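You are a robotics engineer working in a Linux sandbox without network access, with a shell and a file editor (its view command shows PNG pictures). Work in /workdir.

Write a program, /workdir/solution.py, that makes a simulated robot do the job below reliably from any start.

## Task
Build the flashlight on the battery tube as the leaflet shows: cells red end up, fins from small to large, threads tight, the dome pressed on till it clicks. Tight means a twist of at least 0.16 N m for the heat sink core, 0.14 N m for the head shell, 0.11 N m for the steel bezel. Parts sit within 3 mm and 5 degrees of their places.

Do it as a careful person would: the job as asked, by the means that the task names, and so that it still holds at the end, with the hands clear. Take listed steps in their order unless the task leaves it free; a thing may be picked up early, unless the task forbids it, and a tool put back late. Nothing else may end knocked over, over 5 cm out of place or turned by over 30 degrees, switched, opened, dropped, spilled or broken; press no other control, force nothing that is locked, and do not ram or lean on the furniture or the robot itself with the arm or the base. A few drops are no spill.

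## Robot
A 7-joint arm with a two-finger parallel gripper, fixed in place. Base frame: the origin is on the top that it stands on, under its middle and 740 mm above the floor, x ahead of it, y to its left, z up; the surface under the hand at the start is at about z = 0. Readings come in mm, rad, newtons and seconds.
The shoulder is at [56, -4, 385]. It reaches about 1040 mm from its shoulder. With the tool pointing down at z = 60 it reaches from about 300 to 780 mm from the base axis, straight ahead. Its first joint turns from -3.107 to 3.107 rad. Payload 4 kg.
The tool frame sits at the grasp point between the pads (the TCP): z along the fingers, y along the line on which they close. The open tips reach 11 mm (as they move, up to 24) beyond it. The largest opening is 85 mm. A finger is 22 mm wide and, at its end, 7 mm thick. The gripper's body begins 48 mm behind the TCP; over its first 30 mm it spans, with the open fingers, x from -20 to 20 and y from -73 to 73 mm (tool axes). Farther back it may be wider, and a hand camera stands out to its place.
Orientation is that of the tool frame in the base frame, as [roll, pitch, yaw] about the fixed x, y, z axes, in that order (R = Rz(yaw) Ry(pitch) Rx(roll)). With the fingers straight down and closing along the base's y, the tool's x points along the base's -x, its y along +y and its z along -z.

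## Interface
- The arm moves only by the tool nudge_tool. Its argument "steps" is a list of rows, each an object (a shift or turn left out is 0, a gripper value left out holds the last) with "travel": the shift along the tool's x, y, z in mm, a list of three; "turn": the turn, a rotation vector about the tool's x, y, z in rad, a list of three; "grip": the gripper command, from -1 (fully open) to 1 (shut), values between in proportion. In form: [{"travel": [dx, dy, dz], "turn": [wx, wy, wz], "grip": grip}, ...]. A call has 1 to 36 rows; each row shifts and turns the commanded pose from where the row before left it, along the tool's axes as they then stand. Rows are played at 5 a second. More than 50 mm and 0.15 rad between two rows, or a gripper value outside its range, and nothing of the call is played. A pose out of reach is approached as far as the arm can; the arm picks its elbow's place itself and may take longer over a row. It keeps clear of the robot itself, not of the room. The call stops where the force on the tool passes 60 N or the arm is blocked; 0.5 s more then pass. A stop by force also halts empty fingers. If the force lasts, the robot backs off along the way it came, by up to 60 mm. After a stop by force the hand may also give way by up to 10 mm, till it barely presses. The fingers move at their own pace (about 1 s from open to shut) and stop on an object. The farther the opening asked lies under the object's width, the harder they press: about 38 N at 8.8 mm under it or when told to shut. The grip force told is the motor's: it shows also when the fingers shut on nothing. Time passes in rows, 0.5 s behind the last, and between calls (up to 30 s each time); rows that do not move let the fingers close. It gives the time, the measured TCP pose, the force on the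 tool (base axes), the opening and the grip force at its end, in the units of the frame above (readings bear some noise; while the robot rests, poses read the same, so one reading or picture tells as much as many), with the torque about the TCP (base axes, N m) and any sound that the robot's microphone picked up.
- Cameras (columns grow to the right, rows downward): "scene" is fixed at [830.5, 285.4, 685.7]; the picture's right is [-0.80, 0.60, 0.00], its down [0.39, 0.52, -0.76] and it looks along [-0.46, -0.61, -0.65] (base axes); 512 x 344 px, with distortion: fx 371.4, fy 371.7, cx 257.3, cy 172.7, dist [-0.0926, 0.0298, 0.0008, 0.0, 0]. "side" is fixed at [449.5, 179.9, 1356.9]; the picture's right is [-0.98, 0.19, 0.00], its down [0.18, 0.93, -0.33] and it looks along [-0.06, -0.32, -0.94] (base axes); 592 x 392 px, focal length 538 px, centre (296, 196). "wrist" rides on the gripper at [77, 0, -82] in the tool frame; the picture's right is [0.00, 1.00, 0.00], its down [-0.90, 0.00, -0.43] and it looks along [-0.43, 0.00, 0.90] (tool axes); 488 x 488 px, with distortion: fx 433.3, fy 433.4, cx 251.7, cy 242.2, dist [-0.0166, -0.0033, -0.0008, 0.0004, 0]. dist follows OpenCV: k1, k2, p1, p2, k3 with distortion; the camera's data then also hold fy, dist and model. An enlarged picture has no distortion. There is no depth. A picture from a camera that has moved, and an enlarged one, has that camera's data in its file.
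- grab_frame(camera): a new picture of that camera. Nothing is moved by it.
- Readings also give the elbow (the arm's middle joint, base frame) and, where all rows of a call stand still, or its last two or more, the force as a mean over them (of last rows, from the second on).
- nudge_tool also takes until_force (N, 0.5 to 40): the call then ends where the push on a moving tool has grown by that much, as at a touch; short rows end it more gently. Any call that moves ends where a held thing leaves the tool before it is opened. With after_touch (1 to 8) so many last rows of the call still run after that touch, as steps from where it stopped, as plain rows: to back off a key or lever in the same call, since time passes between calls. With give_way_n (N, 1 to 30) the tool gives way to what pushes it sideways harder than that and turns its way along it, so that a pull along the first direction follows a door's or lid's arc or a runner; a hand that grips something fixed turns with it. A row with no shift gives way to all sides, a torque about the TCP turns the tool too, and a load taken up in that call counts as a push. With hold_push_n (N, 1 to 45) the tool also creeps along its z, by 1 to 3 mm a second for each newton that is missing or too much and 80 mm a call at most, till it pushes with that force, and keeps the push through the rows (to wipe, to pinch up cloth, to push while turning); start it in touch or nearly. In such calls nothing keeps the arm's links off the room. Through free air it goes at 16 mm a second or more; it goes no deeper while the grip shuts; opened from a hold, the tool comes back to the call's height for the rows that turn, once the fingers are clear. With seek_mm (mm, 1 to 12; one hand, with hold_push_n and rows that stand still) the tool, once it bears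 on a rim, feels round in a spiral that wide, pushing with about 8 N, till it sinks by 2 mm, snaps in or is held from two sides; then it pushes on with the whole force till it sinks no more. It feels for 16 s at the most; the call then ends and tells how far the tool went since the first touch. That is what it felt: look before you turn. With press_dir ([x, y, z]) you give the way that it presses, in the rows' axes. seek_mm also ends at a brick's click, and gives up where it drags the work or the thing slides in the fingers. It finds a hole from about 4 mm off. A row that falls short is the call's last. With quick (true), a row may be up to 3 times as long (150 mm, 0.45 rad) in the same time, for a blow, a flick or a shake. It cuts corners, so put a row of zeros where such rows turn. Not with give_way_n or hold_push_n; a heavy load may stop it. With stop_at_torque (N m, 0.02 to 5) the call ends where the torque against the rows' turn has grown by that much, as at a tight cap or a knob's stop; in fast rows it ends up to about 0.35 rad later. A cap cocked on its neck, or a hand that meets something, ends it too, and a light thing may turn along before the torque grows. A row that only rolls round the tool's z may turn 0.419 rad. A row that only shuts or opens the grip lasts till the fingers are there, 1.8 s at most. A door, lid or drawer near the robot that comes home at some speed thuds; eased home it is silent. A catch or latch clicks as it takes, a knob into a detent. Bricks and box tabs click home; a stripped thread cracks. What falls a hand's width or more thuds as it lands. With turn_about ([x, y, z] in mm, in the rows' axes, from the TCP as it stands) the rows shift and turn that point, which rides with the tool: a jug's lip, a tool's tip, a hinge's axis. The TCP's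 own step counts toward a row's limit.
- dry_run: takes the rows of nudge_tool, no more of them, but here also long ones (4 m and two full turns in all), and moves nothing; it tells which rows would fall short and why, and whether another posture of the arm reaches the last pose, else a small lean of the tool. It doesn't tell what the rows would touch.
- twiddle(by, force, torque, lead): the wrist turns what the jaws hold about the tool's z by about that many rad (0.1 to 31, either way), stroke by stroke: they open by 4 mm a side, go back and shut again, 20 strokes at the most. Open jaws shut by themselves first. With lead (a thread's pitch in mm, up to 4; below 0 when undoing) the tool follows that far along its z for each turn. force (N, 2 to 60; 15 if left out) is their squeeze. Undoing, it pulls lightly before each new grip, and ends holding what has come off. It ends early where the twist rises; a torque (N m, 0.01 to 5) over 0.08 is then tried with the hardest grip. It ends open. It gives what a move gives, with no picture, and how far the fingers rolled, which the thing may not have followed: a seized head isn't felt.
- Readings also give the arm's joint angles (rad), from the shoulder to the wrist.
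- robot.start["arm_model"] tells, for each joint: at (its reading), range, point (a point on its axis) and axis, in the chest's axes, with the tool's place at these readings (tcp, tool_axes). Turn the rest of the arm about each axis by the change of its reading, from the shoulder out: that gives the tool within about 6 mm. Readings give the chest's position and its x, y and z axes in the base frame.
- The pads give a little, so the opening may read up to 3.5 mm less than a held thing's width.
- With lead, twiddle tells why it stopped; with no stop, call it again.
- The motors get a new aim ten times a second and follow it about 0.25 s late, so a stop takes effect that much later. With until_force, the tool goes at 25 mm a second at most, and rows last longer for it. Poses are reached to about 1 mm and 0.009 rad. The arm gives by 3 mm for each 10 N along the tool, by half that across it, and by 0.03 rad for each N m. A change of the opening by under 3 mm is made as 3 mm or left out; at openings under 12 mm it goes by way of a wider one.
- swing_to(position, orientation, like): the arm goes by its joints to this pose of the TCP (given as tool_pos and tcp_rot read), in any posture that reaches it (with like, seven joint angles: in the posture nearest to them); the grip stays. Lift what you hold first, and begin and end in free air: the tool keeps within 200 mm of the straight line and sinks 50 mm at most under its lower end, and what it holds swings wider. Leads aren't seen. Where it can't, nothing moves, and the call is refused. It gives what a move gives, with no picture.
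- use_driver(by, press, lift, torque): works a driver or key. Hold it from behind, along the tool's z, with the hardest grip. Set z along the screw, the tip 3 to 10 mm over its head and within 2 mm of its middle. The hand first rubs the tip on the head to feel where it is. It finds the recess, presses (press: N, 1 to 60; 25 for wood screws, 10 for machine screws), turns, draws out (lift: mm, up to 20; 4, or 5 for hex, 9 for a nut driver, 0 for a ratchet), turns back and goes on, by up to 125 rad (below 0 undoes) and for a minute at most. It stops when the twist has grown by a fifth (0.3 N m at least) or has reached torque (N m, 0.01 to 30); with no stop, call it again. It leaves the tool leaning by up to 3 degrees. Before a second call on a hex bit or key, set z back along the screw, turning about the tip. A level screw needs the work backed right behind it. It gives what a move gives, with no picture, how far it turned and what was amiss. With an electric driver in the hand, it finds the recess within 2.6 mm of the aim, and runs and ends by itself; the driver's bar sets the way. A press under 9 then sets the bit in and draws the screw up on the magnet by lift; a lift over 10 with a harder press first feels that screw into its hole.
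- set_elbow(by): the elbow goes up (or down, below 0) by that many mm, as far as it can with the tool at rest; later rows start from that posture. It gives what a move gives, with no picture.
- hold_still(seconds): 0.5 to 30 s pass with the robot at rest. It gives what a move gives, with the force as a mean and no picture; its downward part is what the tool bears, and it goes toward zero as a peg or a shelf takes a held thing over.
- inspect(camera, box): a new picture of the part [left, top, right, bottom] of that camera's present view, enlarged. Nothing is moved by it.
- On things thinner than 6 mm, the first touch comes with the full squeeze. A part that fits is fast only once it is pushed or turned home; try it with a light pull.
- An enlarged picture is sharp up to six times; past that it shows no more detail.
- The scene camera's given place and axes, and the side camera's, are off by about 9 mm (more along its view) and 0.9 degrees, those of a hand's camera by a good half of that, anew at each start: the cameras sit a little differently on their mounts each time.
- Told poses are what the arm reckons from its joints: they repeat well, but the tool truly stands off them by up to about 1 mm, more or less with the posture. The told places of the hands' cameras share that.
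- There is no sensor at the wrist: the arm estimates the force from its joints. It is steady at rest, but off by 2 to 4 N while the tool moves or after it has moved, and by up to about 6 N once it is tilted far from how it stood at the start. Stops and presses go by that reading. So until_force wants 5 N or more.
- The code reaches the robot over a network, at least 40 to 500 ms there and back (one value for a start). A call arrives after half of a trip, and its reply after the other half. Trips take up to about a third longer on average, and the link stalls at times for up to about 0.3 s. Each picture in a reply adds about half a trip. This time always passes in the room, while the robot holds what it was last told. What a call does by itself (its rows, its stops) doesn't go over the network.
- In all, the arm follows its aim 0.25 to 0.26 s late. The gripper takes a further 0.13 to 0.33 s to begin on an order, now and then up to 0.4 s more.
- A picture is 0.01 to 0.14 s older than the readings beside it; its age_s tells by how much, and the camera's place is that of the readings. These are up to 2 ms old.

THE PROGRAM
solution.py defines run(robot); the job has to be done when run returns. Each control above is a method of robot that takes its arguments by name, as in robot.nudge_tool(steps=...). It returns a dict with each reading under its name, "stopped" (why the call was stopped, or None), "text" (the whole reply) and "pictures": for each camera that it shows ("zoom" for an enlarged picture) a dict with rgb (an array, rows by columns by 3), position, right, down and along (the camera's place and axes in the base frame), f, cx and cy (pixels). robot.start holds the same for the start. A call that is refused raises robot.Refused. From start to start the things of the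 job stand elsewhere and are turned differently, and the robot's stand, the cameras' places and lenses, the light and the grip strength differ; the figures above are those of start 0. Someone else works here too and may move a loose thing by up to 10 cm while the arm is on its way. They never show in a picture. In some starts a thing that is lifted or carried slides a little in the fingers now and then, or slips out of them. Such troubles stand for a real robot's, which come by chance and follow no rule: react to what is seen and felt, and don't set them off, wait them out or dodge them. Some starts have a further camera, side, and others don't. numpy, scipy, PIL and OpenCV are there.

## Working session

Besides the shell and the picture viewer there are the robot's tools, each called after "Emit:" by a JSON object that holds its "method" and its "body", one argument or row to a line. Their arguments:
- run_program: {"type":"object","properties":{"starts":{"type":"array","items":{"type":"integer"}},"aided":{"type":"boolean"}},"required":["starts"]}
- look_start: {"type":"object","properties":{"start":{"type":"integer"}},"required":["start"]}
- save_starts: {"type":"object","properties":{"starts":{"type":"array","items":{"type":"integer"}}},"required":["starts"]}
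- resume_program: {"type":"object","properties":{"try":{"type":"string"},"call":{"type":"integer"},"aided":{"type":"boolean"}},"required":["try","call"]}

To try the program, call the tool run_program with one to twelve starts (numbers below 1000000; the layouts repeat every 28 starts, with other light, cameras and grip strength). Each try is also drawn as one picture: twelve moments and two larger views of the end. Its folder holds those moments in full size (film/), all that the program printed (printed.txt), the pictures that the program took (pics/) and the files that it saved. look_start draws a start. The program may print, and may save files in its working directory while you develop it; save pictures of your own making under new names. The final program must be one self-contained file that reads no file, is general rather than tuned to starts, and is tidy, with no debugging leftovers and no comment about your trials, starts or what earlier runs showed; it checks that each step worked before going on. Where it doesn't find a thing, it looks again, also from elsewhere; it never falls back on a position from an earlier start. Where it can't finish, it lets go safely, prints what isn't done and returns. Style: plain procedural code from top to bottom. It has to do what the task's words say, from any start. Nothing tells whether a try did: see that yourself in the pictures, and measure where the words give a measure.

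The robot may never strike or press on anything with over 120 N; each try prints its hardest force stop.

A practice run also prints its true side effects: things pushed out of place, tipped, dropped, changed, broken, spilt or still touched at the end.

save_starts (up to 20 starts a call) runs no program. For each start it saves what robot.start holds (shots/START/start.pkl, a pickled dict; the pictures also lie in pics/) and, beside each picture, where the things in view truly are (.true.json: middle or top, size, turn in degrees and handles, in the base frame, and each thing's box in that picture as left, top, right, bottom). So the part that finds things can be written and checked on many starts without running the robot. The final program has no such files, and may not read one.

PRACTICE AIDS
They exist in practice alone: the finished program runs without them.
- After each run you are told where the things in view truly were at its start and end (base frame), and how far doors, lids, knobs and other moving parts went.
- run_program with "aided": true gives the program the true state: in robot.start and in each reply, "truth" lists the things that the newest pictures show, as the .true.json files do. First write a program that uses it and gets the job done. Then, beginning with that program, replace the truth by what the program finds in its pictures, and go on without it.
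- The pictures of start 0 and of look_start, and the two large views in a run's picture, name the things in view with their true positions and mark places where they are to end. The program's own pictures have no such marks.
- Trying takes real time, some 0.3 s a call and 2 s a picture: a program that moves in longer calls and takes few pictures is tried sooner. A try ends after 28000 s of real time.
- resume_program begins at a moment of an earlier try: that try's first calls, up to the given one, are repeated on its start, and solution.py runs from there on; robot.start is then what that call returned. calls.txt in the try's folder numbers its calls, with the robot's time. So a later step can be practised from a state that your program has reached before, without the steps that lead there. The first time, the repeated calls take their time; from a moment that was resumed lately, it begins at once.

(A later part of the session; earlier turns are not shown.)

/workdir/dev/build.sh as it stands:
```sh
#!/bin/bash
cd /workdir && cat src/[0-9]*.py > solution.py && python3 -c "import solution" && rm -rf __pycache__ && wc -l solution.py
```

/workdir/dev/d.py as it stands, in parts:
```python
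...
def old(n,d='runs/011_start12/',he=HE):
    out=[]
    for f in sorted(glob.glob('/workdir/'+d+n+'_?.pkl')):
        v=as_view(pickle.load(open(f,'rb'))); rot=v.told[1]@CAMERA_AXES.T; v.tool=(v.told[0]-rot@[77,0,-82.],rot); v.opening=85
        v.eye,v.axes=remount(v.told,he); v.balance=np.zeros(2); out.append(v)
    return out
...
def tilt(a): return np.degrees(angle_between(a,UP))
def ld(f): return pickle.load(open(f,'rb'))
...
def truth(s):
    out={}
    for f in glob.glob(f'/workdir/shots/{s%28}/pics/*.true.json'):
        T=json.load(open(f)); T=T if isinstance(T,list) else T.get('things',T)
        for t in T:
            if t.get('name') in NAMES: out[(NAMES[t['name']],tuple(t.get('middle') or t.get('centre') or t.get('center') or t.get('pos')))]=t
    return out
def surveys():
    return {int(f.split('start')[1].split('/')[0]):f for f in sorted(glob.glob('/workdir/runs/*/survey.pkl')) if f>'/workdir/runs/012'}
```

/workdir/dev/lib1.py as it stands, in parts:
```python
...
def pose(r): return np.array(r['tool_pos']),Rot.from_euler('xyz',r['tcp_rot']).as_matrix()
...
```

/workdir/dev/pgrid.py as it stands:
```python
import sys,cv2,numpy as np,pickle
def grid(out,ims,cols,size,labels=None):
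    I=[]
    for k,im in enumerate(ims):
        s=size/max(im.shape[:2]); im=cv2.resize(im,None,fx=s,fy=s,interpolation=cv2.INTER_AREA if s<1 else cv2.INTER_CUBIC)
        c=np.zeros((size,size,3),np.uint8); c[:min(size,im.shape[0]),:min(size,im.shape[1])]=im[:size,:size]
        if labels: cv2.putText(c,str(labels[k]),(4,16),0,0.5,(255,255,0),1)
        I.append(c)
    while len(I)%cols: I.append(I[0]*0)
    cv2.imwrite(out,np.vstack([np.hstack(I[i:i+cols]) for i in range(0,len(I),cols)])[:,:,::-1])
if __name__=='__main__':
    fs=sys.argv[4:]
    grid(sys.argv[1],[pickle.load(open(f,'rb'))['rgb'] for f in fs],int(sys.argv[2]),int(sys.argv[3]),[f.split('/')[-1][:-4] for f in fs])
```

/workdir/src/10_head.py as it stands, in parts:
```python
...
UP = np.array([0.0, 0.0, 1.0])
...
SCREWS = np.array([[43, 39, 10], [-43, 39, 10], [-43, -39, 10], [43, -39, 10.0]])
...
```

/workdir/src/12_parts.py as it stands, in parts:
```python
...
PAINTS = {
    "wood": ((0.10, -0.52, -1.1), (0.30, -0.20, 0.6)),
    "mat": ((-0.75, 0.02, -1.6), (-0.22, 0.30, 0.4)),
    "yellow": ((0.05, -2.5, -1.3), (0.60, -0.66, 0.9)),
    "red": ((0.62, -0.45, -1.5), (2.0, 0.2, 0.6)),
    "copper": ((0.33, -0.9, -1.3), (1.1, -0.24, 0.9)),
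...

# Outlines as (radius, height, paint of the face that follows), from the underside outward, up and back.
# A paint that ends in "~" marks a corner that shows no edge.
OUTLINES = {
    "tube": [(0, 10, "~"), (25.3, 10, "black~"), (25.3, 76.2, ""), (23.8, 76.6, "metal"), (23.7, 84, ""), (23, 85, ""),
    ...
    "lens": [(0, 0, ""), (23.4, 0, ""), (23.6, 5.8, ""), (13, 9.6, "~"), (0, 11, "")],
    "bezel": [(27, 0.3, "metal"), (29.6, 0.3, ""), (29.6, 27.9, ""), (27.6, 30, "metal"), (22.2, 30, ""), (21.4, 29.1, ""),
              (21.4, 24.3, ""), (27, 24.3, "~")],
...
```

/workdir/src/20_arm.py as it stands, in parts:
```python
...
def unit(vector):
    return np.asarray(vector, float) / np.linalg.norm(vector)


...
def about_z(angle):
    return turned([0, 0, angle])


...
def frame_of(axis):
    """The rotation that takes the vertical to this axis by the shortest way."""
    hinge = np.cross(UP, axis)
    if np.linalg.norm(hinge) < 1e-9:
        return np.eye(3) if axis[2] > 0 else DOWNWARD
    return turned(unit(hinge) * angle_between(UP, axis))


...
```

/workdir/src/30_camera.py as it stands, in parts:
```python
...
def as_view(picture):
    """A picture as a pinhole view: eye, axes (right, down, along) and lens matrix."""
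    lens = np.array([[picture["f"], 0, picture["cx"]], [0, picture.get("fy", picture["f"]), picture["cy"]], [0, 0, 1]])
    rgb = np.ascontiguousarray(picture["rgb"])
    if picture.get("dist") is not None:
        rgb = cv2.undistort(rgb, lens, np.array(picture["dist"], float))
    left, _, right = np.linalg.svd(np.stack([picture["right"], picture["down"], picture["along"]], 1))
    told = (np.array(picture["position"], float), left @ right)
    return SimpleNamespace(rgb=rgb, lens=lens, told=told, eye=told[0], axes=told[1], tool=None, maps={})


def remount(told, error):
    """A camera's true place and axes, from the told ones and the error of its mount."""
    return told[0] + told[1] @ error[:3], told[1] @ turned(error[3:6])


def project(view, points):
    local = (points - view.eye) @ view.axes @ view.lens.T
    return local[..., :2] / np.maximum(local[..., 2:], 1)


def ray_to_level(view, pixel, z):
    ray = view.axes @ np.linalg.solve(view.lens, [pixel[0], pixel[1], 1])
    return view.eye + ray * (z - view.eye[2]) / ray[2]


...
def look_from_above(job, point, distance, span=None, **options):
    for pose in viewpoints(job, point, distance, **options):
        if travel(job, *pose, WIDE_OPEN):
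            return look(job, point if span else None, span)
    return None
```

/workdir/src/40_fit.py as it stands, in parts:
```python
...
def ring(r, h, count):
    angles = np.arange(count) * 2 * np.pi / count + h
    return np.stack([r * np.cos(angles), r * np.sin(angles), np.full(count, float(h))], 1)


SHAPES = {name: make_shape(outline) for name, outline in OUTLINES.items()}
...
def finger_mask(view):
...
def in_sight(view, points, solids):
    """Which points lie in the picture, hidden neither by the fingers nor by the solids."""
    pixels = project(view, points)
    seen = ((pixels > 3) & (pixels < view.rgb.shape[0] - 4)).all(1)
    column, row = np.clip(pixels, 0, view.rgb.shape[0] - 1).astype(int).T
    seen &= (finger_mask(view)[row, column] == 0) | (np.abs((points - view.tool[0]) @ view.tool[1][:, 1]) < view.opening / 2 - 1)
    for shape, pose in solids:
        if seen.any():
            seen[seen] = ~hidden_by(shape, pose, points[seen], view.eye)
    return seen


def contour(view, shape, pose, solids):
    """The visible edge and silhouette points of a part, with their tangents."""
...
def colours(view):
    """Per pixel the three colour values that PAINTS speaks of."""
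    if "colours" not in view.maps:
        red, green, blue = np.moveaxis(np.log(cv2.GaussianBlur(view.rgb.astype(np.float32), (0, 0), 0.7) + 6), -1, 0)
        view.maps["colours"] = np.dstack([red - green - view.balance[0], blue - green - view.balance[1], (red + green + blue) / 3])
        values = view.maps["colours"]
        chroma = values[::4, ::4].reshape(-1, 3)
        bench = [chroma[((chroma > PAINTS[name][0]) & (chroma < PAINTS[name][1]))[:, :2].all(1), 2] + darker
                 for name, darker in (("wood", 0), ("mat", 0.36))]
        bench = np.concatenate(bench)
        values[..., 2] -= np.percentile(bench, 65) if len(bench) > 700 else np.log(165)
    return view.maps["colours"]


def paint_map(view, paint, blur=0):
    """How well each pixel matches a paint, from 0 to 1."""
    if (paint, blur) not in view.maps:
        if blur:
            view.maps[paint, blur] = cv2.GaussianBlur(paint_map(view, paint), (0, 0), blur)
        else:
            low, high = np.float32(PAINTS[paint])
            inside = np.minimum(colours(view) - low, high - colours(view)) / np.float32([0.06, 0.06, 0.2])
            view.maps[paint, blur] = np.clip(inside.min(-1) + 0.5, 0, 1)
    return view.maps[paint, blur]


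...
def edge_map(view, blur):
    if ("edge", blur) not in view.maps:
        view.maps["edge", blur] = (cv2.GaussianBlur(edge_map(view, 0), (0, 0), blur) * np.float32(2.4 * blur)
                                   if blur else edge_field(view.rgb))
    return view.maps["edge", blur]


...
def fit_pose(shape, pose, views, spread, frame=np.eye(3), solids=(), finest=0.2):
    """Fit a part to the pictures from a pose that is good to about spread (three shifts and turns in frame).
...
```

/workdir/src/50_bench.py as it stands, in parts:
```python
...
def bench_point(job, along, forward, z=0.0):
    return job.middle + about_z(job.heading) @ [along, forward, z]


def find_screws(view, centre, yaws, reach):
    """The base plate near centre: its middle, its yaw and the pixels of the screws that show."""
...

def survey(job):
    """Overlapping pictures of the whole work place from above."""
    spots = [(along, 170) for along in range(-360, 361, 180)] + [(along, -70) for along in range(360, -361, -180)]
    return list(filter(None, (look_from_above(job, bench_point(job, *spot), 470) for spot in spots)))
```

```bash
cd /workdir; python3 - <<'E'
s=open('src/50_bench.py').read()
a=s.index("def survey(job)")
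s=s[:a]+'''def colour_cast(views):
    """How the camera tints the wood of the bench."""
    red, green, blue = np.log(np.concatenate([view.rgb[:300:4, ::4].reshape(-1, 3) for view in views]) + 6.0).T
    chroma = np.stack([red - green, blue - green], 1)[green > 4.6]
    return np.median(chroma[chroma[:, 0] - chroma[:, 1] > 0.17], 0) - np.mean(PAINTS["wood"], 0)[:2]


def survey(job):
    """Overlapping pictures of the whole work place from above."""
    spots = [(along, 170) for along in range(-360, 361, 180)] + [(along, -70) for along in range(360, -361, -180)]
    views = list(filter(None, (look_from_above(job, bench_point(job, *spot), 470) for spot in spots)))
    job.balance[:] = colour_cast(views)
    return views
'''
open('src/50_bench.py','w').write(s)
s=open('src/12_parts.py').read()
s=s.replace('"wood": ((0.10, -0.52, -1.1), (0.30, -0.20, 0.6))','"wood": ((0.03, -0.36, -1.1), (0.17, -0.12, 0.6))').replace('"mat": ((-0.75, 0.02, -1.6), (-0.22, 0.30, 0.4))','"mat": ((-0.5, 0.04, -1.6), (-0.2, 0.22, 0.3))')
open('src/12_parts.py','w').write(s)
s=open('src/40_fit.py').read()
s=s.replace('("mat", 0.36)','("mat", 0.28)').replace("np.log(165)","np.log(175)")
open('src/40_fit.py','w').write(s)
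E
dev/build.sh; cat >> dev/d.py <<'E'
def lsurvey(f):
    job,V,pads=ld(f)
    for v in V: v.maps={}
    job.balance[:]=colour_cast(V)
    return job,V,pads
E
cat > /tmp/a.py <<'E'
from d import *
from collections import defaultdict
A=defaultdict(list); Q=defaultdict(list)
def add(name,V,pose):
    sh=SHAPES[name]; faces=pose[0]+sh.faces@frame_of(pose[1]).T
    for v in V:
        seen=in_sight(v,faces,[(sh,pose)])
        if not seen.any(): continue
        u=project(v,faces[seen]).round().astype(int); c=colours(v)[u[:,1],u[:,0]]
        for p in set(sh.paints[seen]): A[p,name[-8:] if 'fin' not in name else 'fin'].append(c[sh.paints[seen]==p])
for s,f in surveys().items():
    job,V,pads=lsurvey(f)
    for (name,c),t in truth(s).items():
        if t['tilt']>2: continue
        sh=SHAPES[name]; p=np.array([c[0],c[1],t['foot_top_z'][0]]); W=[v for v in V if in_sight(v,np.array([c]),[]).all() and np.hypot(*(v.eye-c)[:2])<200]
        g=fit_pose(sh,(p,UP),W,[2,2,2,.1,.1,.1],finest=0.8); add(name,W,g.pose); Q[name].append([*(g.pose[0]-p),tilt(g.pose[1]),g.edges,g.paint,len(W)])
for k in sorted(A): print(k,np.percentile(np.vstack(A[k]),[10,50,90],axis=0).T.astype(float).round(2).tolist())
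for k in Q: print(k,np.mean(Q[k],0).round(2),np.std(Q[k],0).round(2))
A.clear(); C=ld('dev/centres.pkl'); bal=colour_cast([as_view(p) for p in ld('runs/010_start12/survey.pkl')['views']]); print(bal)
L=dict(pill=('pill',0),finL=('large fin',14),spacer=('spacer',14),board=('board',0),dimmer=('dimmer',0),cell=('cell',0),bezel=('bezel',6),gasket=('gasket',11),cring=('centring ring',14),shell=('shell',6),dome=('dome',6))
for n,(name,z) in L.items():
    V=old(n)[1:]
    for v in V: v.balance=bal
    add(name,V,(np.append(C[n],z),UP))
for k in sorted(A): print(k,np.percentile(np.vstack(A[k]),[10,50,90],axis=0).T.astype(float).round(2).tolist())
E
dev/py /tmp/a.py
```

```text
756 solution.py
(np.str_('black'), 'board') [[-0.06, -0.01, 0.07], [-0.31, -0.04, 0.01], [-0.74, -0.62, -0.44]]
(np.str_('black'), 'core') [[-0.28, -0.1, 0.02], [-0.0, 0.06, 0.13], [-1.51, -0.99, -0.62]]
(np.str_('black'), 'spacer') [[-0.25, -0.04, 0.02], [-0.07, 0.06, 0.12], [-1.07, -0.78, -0.46]]
(np.str_('blue'), 'dimmer') [[-0.52, -0.41, -0.07], [0.2, 0.45, 0.58], [-0.81, -0.47, -0.2]]
(np.str_('copper'), 'fin') [[0.06, 0.26, 0.38], [-0.38, -0.3, -0.18], [-0.31, -0.0, 0.19]]
(np.str_('green'), 'board') [[-0.46, -0.26, -0.14], [-0.41, -0.28, -0.18], [-0.9, -0.65, -0.44]]
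(np.str_('green'), 'gasket') [[-0.44, -0.37, -0.33], [-0.64, -0.53, -0.3], [-0.63, -0.34, -0.13]]
(np.str_('grey'), 'ing ring') [[-0.29, -0.09, -0.04], [-0.03, 0.01, 0.11], [-0.56, -0.21, 0.13]]
(np.str_('metal'), 'core') [[-0.04, 0.0, 0.02], [-0.08, -0.02, 0.0], [-0.14, 0.02, 0.14]]
(np.str_('red'), 'cell') [[0.16, 0.38, 0.63], [-0.61, -0.36, -0.06], [-0.58, -0.32, -0.07]]
(np.str_('white'), 'ing ring') [[-0.12, -0.02, -0.01], [-0.05, -0.02, 0.02], [-0.24, 0.17, 0.32]]
(np.str_('white'), 'pill') [[-0.02, -0.0, 0.01], [-0.08, -0.05, -0.02], [0.14, 0.24, 0.37]]
(np.str_('yellow'), 'board') [[-0.04, 0.04, 0.11], [-0.51, -0.41, -0.26], [-0.25, -0.05, 0.11]]
(np.str_('yellow'), 'cell') [[0.1, 0.17, 0.25], [-0.68, -0.42, -0.22], [-0.61, -0.36, -0.12]]
(np.str_('yellow'), 'pill') [[0.01, 0.11, 0.21], [-0.58, -0.34, -0.17], [-0.64, -0.33, 0.05]]
cell [-0.58 -0.19 -0.36  1.59  0.55  0.13  2.43] [1.75 1.64 0.84 1.19 0.06 0.08 0.49]
board [-0.47 -0.9  -0.01  2.96  0.63  0.15  2.43] [0.73 1.09 1.21 2.98 0.11 0.05 0.73]
dimmer [-1.04 -0.21  0.63  1.6   0.73  0.59  2.57] [0.98 1.06 1.15 1.1  0.05 0.09 0.73]
spacer [-0.83 -0.43 -1.96  4.24  0.63  0.38  2.71] [0.82 0.99 1.17 1.95 0.04 0.08 0.61]
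small fin [-0.9  -0.22  0.37  4.74  0.66  0.35  3.25] [0.81 0.84 0.81 0.79 0.07 0.06 0.43]
medium fin [-0.8  -0.58  0.49  2.25  0.73  0.18  2.25] [0.77 0.82 0.38 1.52 0.06 0.12 0.43]
large fin [-0.88 -0.58  0.44  1.82  0.67  0.18  3.38] [0.82 0.79 0.43 1.17 0.09 0.09 0.48]
pill [-0.78 -0.49  0.36  4.51  0.64  0.5   2.12] [1.08 0.5  0.64 2.53 0.05 0.01 0.6 ]
centring ring [-1.3  -0.33  1.    2.45  0.61  0.83  3.33] [0.68 0.67 1.02 1.15 0.13 0.13 0.47]
reflector [-0.79 -0.33  0.32  2.3   0.64  0.64  2.62] [0.6  1.02 1.15 0.72 0.04 0.04 0.7 ]
gasket [-0.63 -0.48  0.11  3.42  0.5   0.84  3.25] [0.7  0.46 1.35 1.62 0.03 0.05 0.43]
lens [-0.2  -0.06  0.11  3.92  0.58  0.58  3.62] [1.11 0.75 1.02 2.18 0.08 0.08 0.48]
core [-0.24 -0.56  1.88  0.22  0.66  0.73  3.  ] [0. 0. 0. 0. 0. 0. 0.]
[ 0.055 -0.053]
(np.str_('black'), 'board') [[-0.04, -0.02, 0.0], [-0.0, 0.03, 0.04], [-0.82, -0.74, -0.71]]
(np.str_('black'), 'shell') [[-0.34, -0.17, 0.03], [-0.01, 0.09, 0.15], [-1.51, -1.11, -0.79]]
(np.str_('black'), 'spacer') [[-0.26, 0.01, 0.05], [-0.06, 0.05, 0.14], [-1.55, -1.16, -0.57]]
(np.str_('blue'), 'dimmer') [[-0.59, -0.5, -0.01], [0.13, 0.6, 0.66], [-0.9, -0.67, -0.28]]
(np.str_('copper'), 'fin') [[0.4, 0.44, 0.49], [-0.45, -0.41, -0.38], [-0.78, -0.35, 0.02]]
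(np.str_('green'), 'board') [[-0.85, -0.38, -0.01], [-0.48, -0.28, -0.02], [-1.18, -0.87, -0.6]]
(np.str_('green'), 'gasket') [[-0.55, -0.45, -0.4], [-0.78, -0.67, -0.44], [-0.81, -0.38, -0.14]]
(np.str_('grey'), 'dome') [[-0.34, -0.1, -0.06], [-0.01, 0.02, 0.15], [-1.0, -0.15, -0.05]]
(np.str_('grey'), 'ing ring') [[-0.26, -0.15, -0.07], [0.0, 0.05, 0.1], [-0.67, -0.41, 0.04]]
(np.str_('metal'), 'bezel') [[-0.11, 0.0, 0.07], [-0.11, -0.03, 0.04], [0.13, 0.23, 0.58]]
(np.str_('metal'), 'shell') [[-0.12, 0.01, 0.09], [-0.16, -0.06, 0.03], [-0.98, -0.14, 0.2]]
(np.str_('red'), 'cell') [[0.2, 0.85, 1.0], [-0.5, -0.13, -0.08], [-0.73, -0.47, -0.27]]
(np.str_('white'), 'dome') [[-0.07, -0.02, 0.0], [-0.04, -0.02, 0.02], [-0.08, 0.26, 0.35]]
(np.str_('white'), 'ing ring') [[-0.02, -0.02, -0.0], [-0.02, -0.02, -0.01], [0.25, 0.26, 0.3]]
(np.str_('white'), 'pill') [[-0.02, -0.01, -0.01], [-0.02, -0.01, -0.01], [0.22, 0.25, 0.29]]
(np.str_('yellow'), 'board') [[0.1, 0.2, 0.23], [-0.87, -0.82, -0.63], [-0.56, -0.19, 0.06]]
(np.str_('yellow'), 'cell') [[0.13, 0.18, 0.26], [-0.98, -0.54, -0.32], [-0.72, -0.36, -0.09]]
(np.str_('yellow'), 'pill') [[0.06, 0.19, 0.33], [-1.03, -0.68, -0.34], [-0.7, -0.43, 0.0]]
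```

```bash
cd /workdir; python3 - <<'E'
s=open('src/12_parts.py').read()
a=s.index('    "wood"'); b=s.index("}\n\n# Outlines")
s=s[:a]+'''    "wood": ((0.03, -0.37, -1.1), (0.17, -0.12, 0.6)),
    "mat": ((-0.5, 0.04, -1.6), (-0.2, 0.22, 0.3)),
    "yellow": ((-0.05, -2.5, -1.3), (0.45, -0.38, 0.9)),
    "red": ((0.34, -0.55, -1.5), (2.0, 0.2, 0.6)),
    "copper": ((0.19, -0.7, -1.3), (0.8, -0.14, 0.9)),
    "green": ((-1.8, -1.5, -1.6), (-0.13, -0.12, 0.6)),
    "blue": ((-1.4, 0.28, -1.8), (-0.2, 1.4, 0.4)),
    "white": ((-0.13, -0.13, -0.25), (0.07, 0.08, 1.0)),
    "grey": ((-0.22, -0.12, -1.0), (0.07, 0.11, 0.4)),
    "metal": ((-0.2, -0.15, -1.0), (0.12, 0.15, 1.2)),
    "black": ((-0.26, -0.15, -4.0), (0.15, 0.3, -0.5)),
'''+s[b:]
s=s.replace('''    "bezel": [''','''    "lens on stand": [(0, 0, ""), (23.4, 0, "~"), (23.6, 5.8, ""), (17.9, 2.8, "grey"), (0, 2.8, "")],
    "bezel": [''')
s+='''
# The parts in the leaflet's order.
ORDER = ["cell", "cell", "cell", "board", "core", "dimmer", "spacer", "small fin", "spacer", "medium fin", "spacer",
         "large fin", "pill", "centring ring", "shell", "reflector", "gasket", "lens", "bezel", "dome"]
STANDS = {"spacer": 14, "small fin": 14, "medium fin": 14, "large fin": 14, "centring ring": 14, "gasket": 11, "lens": 14}
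'''
open('src/12_parts.py','w').write(s)
s=open('src/40_fit.py').read()
s=s.replace("[0.06, 0.06, 0.2]","[0.08, 0.08, 0.25]")
open('src/40_fit.py','w').write(s)
s=open('src/30_camera.py').read()
s=s.replace('''    rgb = np.ascontiguousarray(picture["rgb"])''','''    lens[:2, 2] -= 0.5
    rgb = np.ascontiguousarray(picture["rgb"])''')
open('src/30_camera.py','w').write(s)
E
cat > src/52_find.py <<'E'


# ---------------------------------------------------------------- finding the parts

def overhead(view, size=520):
    """The picture as if the camera had looked straight down, at 0.8 pixels to the mm on the bench."""
    if "overhead" not in view.maps:
        axes, focal = np.diag([1.0, -1.0, -1.0]), 0.8 * view.eye[2]
        middle = 0.8 * (ray_to_level(view, np.array(view.rgb.shape[:2]) * [0.5, 0.45], 0) - view.eye) @ axes
        lens = np.array([[focal, 0, size / 2 - middle[0]], [0, focal, size / 2 - middle[1]], [0, 0, 1]])
        warp = view.lens @ view.axes.T @ axes @ np.linalg.inv(lens)
        flags = cv2.INTER_LINEAR | cv2.WARP_INVERSE_MAP
        view.maps["overhead"] = SimpleNamespace(
            rgb=cv2.warpPerspective(view.rgb, warp, (size, size), flags=flags, borderMode=cv2.BORDER_REFLECT),
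            valid=cv2.warpPerspective(1 - finger_mask(view), warp, (size, size), flags=flags).astype(np.float32),
            eye=view.eye, axes=axes, lens=lens, balance=view.balance, maps={})
    return view.maps["overhead"]


def lowest_point(shape, pose):
    return pose[0][2] + (shape.corners[:, 1] * pose[1][2] - shape.corners[:, 0] * np.hypot(*pose[1][:2])).min()


def middle_of(shape, pose):
    return pose[0] + pose[1] * shape.height / 2


def resting(shape, axis, level):
    """The pose of a part that has this axis, its middle over the origin and its lowest point at this level."""
    origin = -axis * shape.height / 2
    return origin + UP * (level - lowest_point(shape, (origin, axis))), axis


def likely_places(shape, pose, view, count):
    """The best matches in one picture for a part that rests as in this pose: (merit, pose)."""
    flat, half = overhead(view), 46
    probe = SimpleNamespace(rgb=np.zeros((2 * half + 1,) * 2), eye=view.eye * UP, axes=flat.axes, lens=flat.lens.copy(), tool=None)
    probe.lens[:2, 2] = half
    points, tangents = contour(probe, shape, pose, ())
    faces = pose[0] + shape.faces @ frame_of(pose[1]).T
    level, band = np.percentile(points[:, 2], 60, method="nearest"), 5 if abs(pose[1][2]) > 0.7 else 30
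    near = np.abs(points[:, 2] - level) < band
    seen = in_sight(probe, faces, [(shape, pose)]) & (np.abs(faces[:, 2] - level) < 2 * band)

    def matched(image, places, weights):
        kernel = np.zeros(probe.rgb.shape, np.float32)
        np.add.at(kernel, tuple(project(probe, places).round().astype(int).T[::-1]), weights)
        return cv2.filter2D(image * flat.valid, -1, kernel, borderType=cv2.BORDER_CONSTANT)

    normal = 2 * np.arctan2(tangents[near, 0], tangents[near, 1])
    field = edge_map(flat, 1.1 if band == 5 else 2.2)
    merit = (matched(field[..., 0], points[near], np.cos(normal)) + matched(field[..., 1], points[near], np.sin(normal))) / near.sum()
    paints = sorted(set(shape.paints[seen]))
    for paint in paints:
        chosen = seen & (shape.paints == paint)
        merit += matched(paint_map(flat, paint, 1.0), faces[chosen], 0.6 / chosen.sum() / len(paints))
    rows, columns = np.nonzero((merit == cv2.dilate(merit, np.ones((15, 15)))) & (merit > 0.25))
    best = np.argsort(-merit[rows, columns])[:count]
    return [(merit[rows[i], columns[i]], (pose[0] + ray_to_level(flat, (columns[i], rows[i]), level) * [1, 1, 0], pose[1]))
            for i in best]


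def views_of(views, point, count=4):
    """The pictures that show a point best."""
    showing = [view for view in views if in_sight(view, point + ring(10, 0, 4), ()).all()]
    return sorted(showing, key=lambda view: np.linalg.norm(view.eye - point))[:count]


def candidates(name, shape, axes, views, count, taken, region):
    """Fitted guesses for one kind of part, with their merits, away from the places already taken."""
    guesses = [guess for axis in axes for view in views
               for guess in likely_places(shape, resting(shape, axis, STANDS.get(name, 3)), view, count)]
    tried, found = [], []
    for _, pose in sorted(guesses, key=lambda guess: -guess[0]):
        middle = middle_of(shape, pose)
        showing = views_of(views, middle)
        if (not showing or not region(middle) or crowded(shape, pose, taken)
                or any(np.linalg.norm(middle - other) < 12 and axis @ pose[1] > 0.7 for other, axis in tried)):
            continue
        tried.append((middle, pose[1]))
        fit = fit_pose(shape, pose, showing, [3, 3, 5, 0.15, 0.15, 0.15], finest=0.9)
        if -6 < lowest_point(shape, fit.pose) < 26:
            found.append(SimpleNamespace(name=name, shape=shape, pose=fit.pose, views=showing, edges=fit.edges, paint=fit.paint,
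                                         merit=fit.edges * (0.4 + fit.paint)))
        if len(tried) >= count:
            break
    return found


def crowded(shape, pose, others):
    """Whether a part in this pose would run into one of the others."""
    spine = pose[0] + np.outer([0.2, 0.5, 0.8], pose[1] * shape.height)
    for other in others:
        line = other.pose[0] + np.outer([0.2, 0.5, 0.8], other.pose[1] * other.shape.height)
        if np.linalg.norm((spine[:, None] - line)[..., :2], axis=-1).min() < 0.55 * (shape.radius + other.shape.radius):
            return True
    return False
E
python3 - <<'E'
s=open('/workdir/src/40_fit.py').read()
s=s.replace('''    column, row = np.clip(pixels, 0, view.rgb.shape[0] - 1).astype(int).T
    seen &= (finger''','''    if view.tool:
        column, row = np.clip(pixels, 0, view.rgb.shape[0] - 1).astype(int).T
        seen &= (finger''')
open('/workdir/src/40_fit.py','w').write(s)
E
dev/build.sh; cat > /tmp/a.py <<'E'
from d import *
LY=[about_z(a)@unit([1,0,-0.1]) for a in np.arange(0,6.28,np.pi/8)]
for s in map(int,sys.argv[1:]):
    job,V,pads=lsurvey(surveys()[s]); T=truth(s); t0=time.time()
    for v in V: v.lens[:2,2]-=0.5
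    tube=[SimpleNamespace(shape=SHAPES['tube'],pose=(job.tube,UP))]
    print('start',s)
    for name,axes in [(n,[UP]) for n in dict.fromkeys(ORDER)]+[('core',LY),('cell',LY)]:
        sh=SHAPES['lens on stand' if name=='lens' else name]
        C=sorted(candidates(name,sh,axes,V,ORDER.count(name)+4,tube,lambda p:True),key=lambda c:-c.merit); o=[]
        for c in C[:ORDER.count(name)+2]:
            m=middle_of(sh,c.pose); d=min([(np.linalg.norm((m-k[1])[:2]),k[0]) for k in T])
            o.append(f"{c.edges:.2f}/{c.paint:.2f}:"+(('OK%.1f'%d[0] if d[1]==name else d[1][:6]) if d[0]<10 else '%d,%d'%tuple(m[:2])))
        print('  ',name[:9],len(axes),' '.join(o))
    print(time.time()-t0)
E
(dev/py /tmp/a.py 4 10 > /tmp/o1 &  dev/py /tmp/a.py 17 19 > /tmp/o2; wait); cat /tmp/o1 /tmp/o2
```

```text
861 solution.py
start 4
   cell 1 0.56/0.77:OK2.2 0.55/0.44:OK1.7 0.51/0.07:944,-295 0.44/0.08:942,-252 0.44/0.05:895,-297
   board 1 0.72/0.66:OK1.7 0.39/0.04:small  0.36/0.03:large 
   core 1 0.28/0.46:spacer 0.24/0.36:689,-197 0.20/0.39:689,-289
   dimmer 1 0.75/0.64:OK1.6 0.65/0.00:medium 0.52/0.00:lens
   spacer 1 0.65/0.80:OK1.9 0.65/0.79:OK1.7 0.63/0.81:OK2.2 0.61/0.02:board 0.61/0.01:small 
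   small fin 1 0.69/0.64:OK1.7 0.47/0.66:medium 0.41/0.67:large 
   medium fi 1 0.71/0.64:OK1.7 0.50/0.62:small  0.47/0.67:large 
   large fin 1 0.71/0.64:OK1.5 0.49/0.57:medium 0.46/0.41:small 
   pill 1 0.61/0.54:OK1.7 0.38/0.49:small  0.36/0.49:medium
   centring  1 0.68/0.93:OK1.7 0.39/0.87:462,-584 0.24/0.85:908,-238
   shell 1 0.63/0.23:382,-110 0.26/0.16:279,-452
   reflector 1 0.62/0.62:OK2.1
   gasket 1 0.49/0.97:OK2.4 0.44/0.00:small  0.44/0.00:lens
   lens 1 0.61/0.99:OK1.6 0.62/0.96:spacer 0.58/0.97:spacer
   bezel 1 0.63/0.96:266,-100 0.25/0.99:288,-452 0.33/0.65:reflec
   dome 1 0.69/0.52:-9,-187 0.61/0.49:reflec 0.64/0.35:gasket
   core 16 0.44/0.29:266,-438 0.21/0.29:581,-458 0.13/0.23:614,-511
   cell 16 0.48/0.71:OK1.2 0.30/0.00:556,-461 0.24/0.06:large  0.22/0.07:medium 0.21/0.06:large 
39.29821491241455
start 10
   cell 1 0.59/0.65:OK1.4 0.52/0.40:OK2.9 0.52/0.33:OK0.7 0.51/0.08:57,293 0.49/0.08:101,294
   board 1 0.73/0.70:OK1.9 0.33/0.12:899,200 0.40/0.02:small 
   core 1 0.49/0.36:medium 0.35/0.20:lens 0.24/0.36:291,376
   dimmer 1 0.74/0.66:OK2.0 0.64/0.00:medium 0.60/0.00:lens
   spacer 1 0.67/0.74:OK1.3 0.63/0.76:OK2.4 0.63/0.71:OK2.2 0.40/0.40:898,202 0.63/0.05:small 
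   small fin 1 0.68/0.64:OK1.9 0.46/0.56:medium 0.41/0.69:large 
   medium fi 1 0.68/0.53:OK2.0 0.50/0.69:large  0.50/0.62:small 
   large fin 1 0.71/0.68:OK2.0 0.49/0.46:medium 0.42/0.47:small 
   pill 1 0.64/0.67:OK2.0 0.36/0.49:medium 0.34/0.49:small 
   centring  1 0.73/0.90:OK1.9 0.28/0.88:715,518 0.22/0.93:85,260
   shell 1 0.62/0.39:613,109 0.39/0.32:894,203 0.39/0.30:900,202
   reflector 1 0.66/0.66:OK2.4 0.40/0.40:dimmer
   gasket 1 0.51/0.95:OK1.5 0.53/0.00:reflec 0.52/0.00:lens
   lens 1 0.68/0.99:OK1.9 0.59/0.99:spacer 0.71/0.72:small 
   bezel 1 0.64/0.99:897,199 0.36/1.00:735,472 0.36/0.63:613,110
   dome 1 0.55/0.90:735,476 0.58/0.38:small  0.58/0.37:reflec
   core 16 0.27/0.28:592,481 0.19/0.24:431,481 0.23/0.14:791,526
   cell 16 0.26/0.27:646,420 0.23/0.09:medium 0.23/0.08:medium 0.26/0.00:596,484 0.23/0.04:large 
37.39544939994812
start 17
   cell 1 0.41/0.65:OK1.5 0.42/0.49:OK3.4 0.33/0.58:OK2.7 0.44/0.08:219,210 0.26/0.07:203,141
   board 1 0.49/0.70:OK1.5 0.40/0.04:small  0.32/0.02:medium
   core 1 0.67/0.78:591,-3 0.36/0.46:spacer 0.28/0.16:lens
   dimmer 1 0.53/0.72:OK1.1 0.52/0.00:medium 0.48/0.00:small 
   spacer 1 0.62/0.79:OK0.2 0.57/0.72:OK0.9 0.52/0.69:OK1.7 0.38/0.55:595,-8 0.31/0.61:650,-276
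   small fin 1 0.53/0.67:OK1.8 0.46/0.60:medium 0.36/0.77:large 
   medium fi 1 0.46/0.78:large  0.53/0.57:OK1.8 0.47/0.66:small 
   large fin 1 0.52/0.74:OK0.9 0.46/0.49:medium 0.43/0.50:small 
   pill 1 0.55/0.69:OK2.9 0.34/0.49:medium 0.34/0.49:small 
   centring  1 0.45/0.69:OK2.0 0.21/0.94:703,74 0.19/0.89:584,-254
   shell 1 0.54/0.66:647,-275 0.40/0.13:838,-109
   reflector 1 0.54/0.54:OK1.9 0.40/0.40:892,-337
   gasket 1 0.53/0.85:OK0.7 0.45/0.00:reflec 0.43/0.00:dimmer
   lens 1 0.63/0.97:spacer 0.58/0.95:spacer 0.49/0.97:OK1.3
   bezel 1 0.58/0.63:960,-266 0.35/1.00:839,-109 0.38/0.53:646,-275
   dome 1 0.59/0.84:892,-337 0.48/0.87:843,-111 0.45/0.89:840,-106
   core 16 0.33/0.30:628,102 0.27/0.27:741,-6 0.27/0.26:739,-6
   cell 16 0.32/0.00:640,85 0.19/0.08:large  0.19/0.08:medium 0.20/0.05:medium 0.21/0.00:588,0
40.30020475387573
start 19
   cell 1 0.38/0.65:OK1.7 0.34/0.64:OK1.3 0.56/0.08:340,849 0.36/0.31:OK1.8 0.22/0.20:219,842
   board 1 0.45/0.62:OK2.3 0.40/0.06:small  0.33/0.04:medium
   core 1 0.24/0.37:spacer 0.27/0.16:249,123 0.21/0.31:spacer
   dimmer 1 0.66/0.67:OK2.9 0.50/0.00:medium 0.45/0.00:small 
   spacer 1 0.55/0.77:OK1.9 0.53/0.69:OK1.5 0.52/0.70:OK2.1 0.31/0.57:250,51 0.58/0.05:small 
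   small fin 1 0.50/0.64:OK1.5 0.45/0.63:medium 0.39/0.59:large 
   medium fi 1 0.51/0.60:OK1.7 0.50/0.60:large  0.46/0.61:small 
   large fin 1 0.54/0.54:OK1.3 0.44/0.53:medium 0.39/0.48:small 
   pill 1 0.45/0.60:OK3.4 0.47/0.36:673,400 0.38/0.48:large 
   centring  1 0.35/0.87:671,395 0.42/0.63:OK3.1 0.34/0.74:563,337
   shell 1 0.64/0.37:195,255 0.37/0.52:253,46 0.35/0.49:254,51
   reflector 1 0.54/0.54:OK1.4 0.42/0.42:dimmer
   gasket 1 0.47/0.81:OK1.9 0.50/0.00:reflec 0.46/0.00:lens
   lens 1 0.59/0.96:spacer 0.51/0.94:spacer 0.51/0.95:spacer
   bezel 1 0.45/0.92:249,50 0.42/0.97:527,200 0.41/0.41:193,257
   dome 1 0.68/0.66:531,4 0.55/0.70:533,201 0.43/0.35:lens
   core 16 0.33/0.22:532,389 0.33/0.17:532,151 0.18/0.33:615,152
   cell 16 0.34/0.00:530,478 0.34/0.00:389,477 0.26/0.00:536,478 0.21/0.09:medium 0.24/0.00:535,336
37.204161167144775
```

```bash
cd /workdir; cat > /tmp/a.py <<'E'
from d import *
for s,f in surveys().items():
    job,V,pads=lsurvey(f); E=[]
    for v in V:
        if np.hypot(*(v.eye-job.tube)[:2])>200: continue
        c,yaw,px=find_screws(v,job.tube,[job.plate_yaw],6)
        for i,p in px.items(): E.append(p-project(v,job.tube+about_z(job.plate_yaw)@SCREWS[i]))
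    print(s,len(E),np.median(E,0) if E else '',V[0].lens[:2,2],V[0].lens[0,0],pads.lens[:2,2],pads.lens[0,0])
E
dev/py /tmp/a.py; grep inspect runs/014_start8/calls.txt | sed -n '8,9p'
```

```text
4 8 [0.057 0.115] [252.  241.6] 429.4 [261.3 216.5] 2031.8
10 9 [-0.275  0.507] [252.  241.6] 429.4 [262.  215.5] 2114.1
14 8 [-0.001  0.061] [252.  241.6] 429.4 [247.1 263.9] 2072.2
17 9 [ 1.036 -0.356] [252.  241.6] 429.4 [214.4 263.5] 2033.5
19 11 [0.339 0.278] [252.  241.6] 429.4 [228.5 263.5] 2031.8
20 10 [-0.286  0.178] [252.  241.6] 429.4 [254.9 227.7] 2134.0
23 11 [-0.274  0.052] [252.  241.6] 429.4 [252.2 259.6] 2114.1
8 6 [ 2.467 -2.614] [252.  241.6] 429.4 [220.4 247.2] 2134.0
17 54.3 s inspect
19 59.5 s inspect
```

```bash
cd /workdir; sed -i '/lens\[:2, 2\] -= 0.5/d' src/30_camera.py; dev/build.sh; cat > /tmp/a.py <<'E'
from d import *
for s,f in surveys().items():
    job,V,pads=lsurvey(f); Q=[]; E=[]
    for (name,c),t in truth(s).items():
        if t['tilt']>2: continue
        sh=SHAPES[name]; p=np.array([c[0],c[1],t['foot_top_z'][0]]); W=views_of(V,np.array(c))
        g=fit_pose(sh,(p,UP),W,[2,2,2,.001,.001,.001],finest=0.8); Q.append([*(g.pose[0]-p),g.edges])
        for v in W:
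            h=fit_pose(sh,(p,UP),[v],[2,2,.001,.001,.001,.001],finest=0.8); m=middle_of(sh,h.pose); E.append(project(v,m)-project(v,middle_of(sh,g.pose)))
    print(s,np.median(Q,0).round(2),np.std(Q,0).round(2),'px',np.median(E,0).round(2),np.std(E,0).round(2), job.tube.round(1),job.mount_error[:3])
E
dev/py /tmp/a.py
```

```text
860 solution.py
4 [-1.11 -0.53  0.04  0.65] [0.14 0.25 0.76 0.07] px [-0.02  0.03] [0.26 0.44] [ 399.  -223.4    0. ] [ 0.631 -3.311  8.703]
10 [-1.09 -0.82  0.39  0.65] [0.27 0.44 0.76 0.07] px [-0.13  0.1 ] [0.33 0.63] [599.2 222.5   0. ] [ 1.509 -1.959 -1.984]
14 [-0.45 -0.13 -0.1   0.64] [0.33 0.3  1.03 0.07] px [-0.03  0.04] [0.24 0.18] [ 399.3 -172.8    0. ] [0.617 2.009 4.339]
17 [ 0.4  -0.31  0.    0.5 ] [1.05 0.91 1.04 0.07] px [-0.37 -0.28] [1.68 1.49] [ 581.2 -195.5    0. ] [-2.43   0.49  10.501]
19 [-2.01  1.16  0.48  0.52] [0.89 0.59 0.77 0.07] px [0.76 0.28] [1.52 1.44] [271.8 350.1   0. ] [-2.613  1.598  8.734]
20 [-1.54 -1.69  0.33  0.61] [0.3  0.49 1.19 0.08] px [0.04 0.04] [0.3  0.19] [ 298.4 -274.8    0. ] [ 2.519  0.004 -5.125]
23 [-0.26 -0.38  0.16  0.64] [0.28 0.27 0.65 0.07] px [0.05 0.01] [0.27 0.24] [440.3 124.5   0. ] [ 0.634  1.811 -3.313]
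8 [ 0.43 -0.57 -0.76  0.61] [0.45 0.74 1.09 0.09] px [0.15 0.01] [1.25 0.78] [ 398.3 -173.7    0. ] [-3.703  2.145 -4.577]
```

```bash
cd /workdir; cat > /tmp/a.py <<'E'
from d import *
for s in (8,17,19):
    job,V,pads=lsurvey(surveys()[s]); O=[]; P=[]
    for (name,c),t in truth(s).items():
        if t['tilt']>2 or name in('cell','lens'): continue
        sh=SHAPES[name]; p=np.array([c[0],c[1],t['foot_top_z'][0]]); W=views_of(V,np.array(c),6)
        for v in W:
            h=fit_pose(sh,(p,UP),[v],[3,3,.001,.001,.001,.001],finest=0.8); m=middle_of(sh,h.pose); O.append(([id(x) for x in V].index(id(v)),len(P),project(v,m)))
        P.append(middle_of(sh,(p,UP)))
    def res(x):
        for v in V: v.eye,v.axes=remount(v.told,x)
        return np.concatenate([project(V[i],P[j]+[x[6],x[7],0])-u for i,j,u in O])
    x0=np.r_[job.mount_error,0,0]; r0=res(x0).reshape(-1,2); f=least_squares(res,x0,loss='cauchy',x_scale='jac'); r=f.fun.reshape(-1,2); I=np.array([o[0] for o in O])
    print(s,x0,f.x,np.median(abs(r0)),np.median(abs(r)))
    print([ (i,np.median(r[I==i],0).round(1).tolist()) for i in sorted(set(I.tolist()))])
E
dev/py /tmp/a.py; cat runs/014_start17/calls.txt | head -24 | tr '\n' ';'
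```

```text
8 [-3.703  2.145 -4.577  0.009  0.002 -0.011  0.     0.   ] [-6.765  3.111 -4.168  0.009  0.007 -0.008 -0.559  0.264] 0.5766149281214084 0.26480870761938036
[(1, [-0.7, 1.1]), (2, [-0.5, 0.5]), (3, [0.2, 0.2]), (4, [0.1, -0.1]), (5, [-0.4, -0.3]), (6, [-0.1, -0.1]), (7, [0.1, -0.1]), (8, [0.4, -0.1]), (9, [1.1, 0.8])]
17 [-2.43   0.49  10.501 -0.006 -0.006  0.019  0.     0.   ] [-0.912  0.833 11.426 -0.007 -0.01   0.006 -0.626 -0.262] 1.4136726961372403 0.22737701066577642
[(0, [-0.2, -0.1]), (1, [0.1, 0.4]), (2, [-0.0, 0.1]), (3, [-0.0, -0.1]), (4, [-0.2, -0.5]), (5, [-0.1, 0.1]), (6, [0.2, 0.2]), (7, [0.0, -0.1]), (8, [-0.1, -0.2]), (9, [0.1, 0.1])]
19 [-2.613  1.598  8.734 -0.002  0.001 -0.014  0.     0.   ] [-1.679  0.981  9.477 -0.004 -0.001 -0.001 -1.928  0.315] 1.355006383639875 0.2500210832293419
[(0, [-0.3, 0.2]), (1, [-0.4, 0.7]), (2, [0.2, 0.1]), (3, [0.1, -0.1]), (4, [0.1, -0.2]), (5, [-0.5, 0.3]), (6, [0.3, -0.0]), (7, [-0.2, 0.1]), (8, [-0.3, -0.5]), (9, [0.8, 0.1])]
1 1.6 s nudge_tool;2 5.7 s swing_to;3 6.0 s inspect;4 7.4 s swing_to;5 7.7 s inspect;6 10.3 s swing_to;7 10.6 s inspect;8 15.8 s swing_to;9 16.1 s inspect;10 21.3 s swing_to;11 21.6 s inspect;12 26.8 s swing_to;13 27.1 s inspect;14 30.6 s swing_to;15 30.8 s inspect;16 39.6 s swing_to;17 39.8 s inspect;18 42.9 s swing_to;19 43.2 s inspect;20 47.3 s swing_to;21 47.6 s inspect;22 49.8 s swing_to;23 50.1 s inspect;24 53.0 s swing_to;
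```

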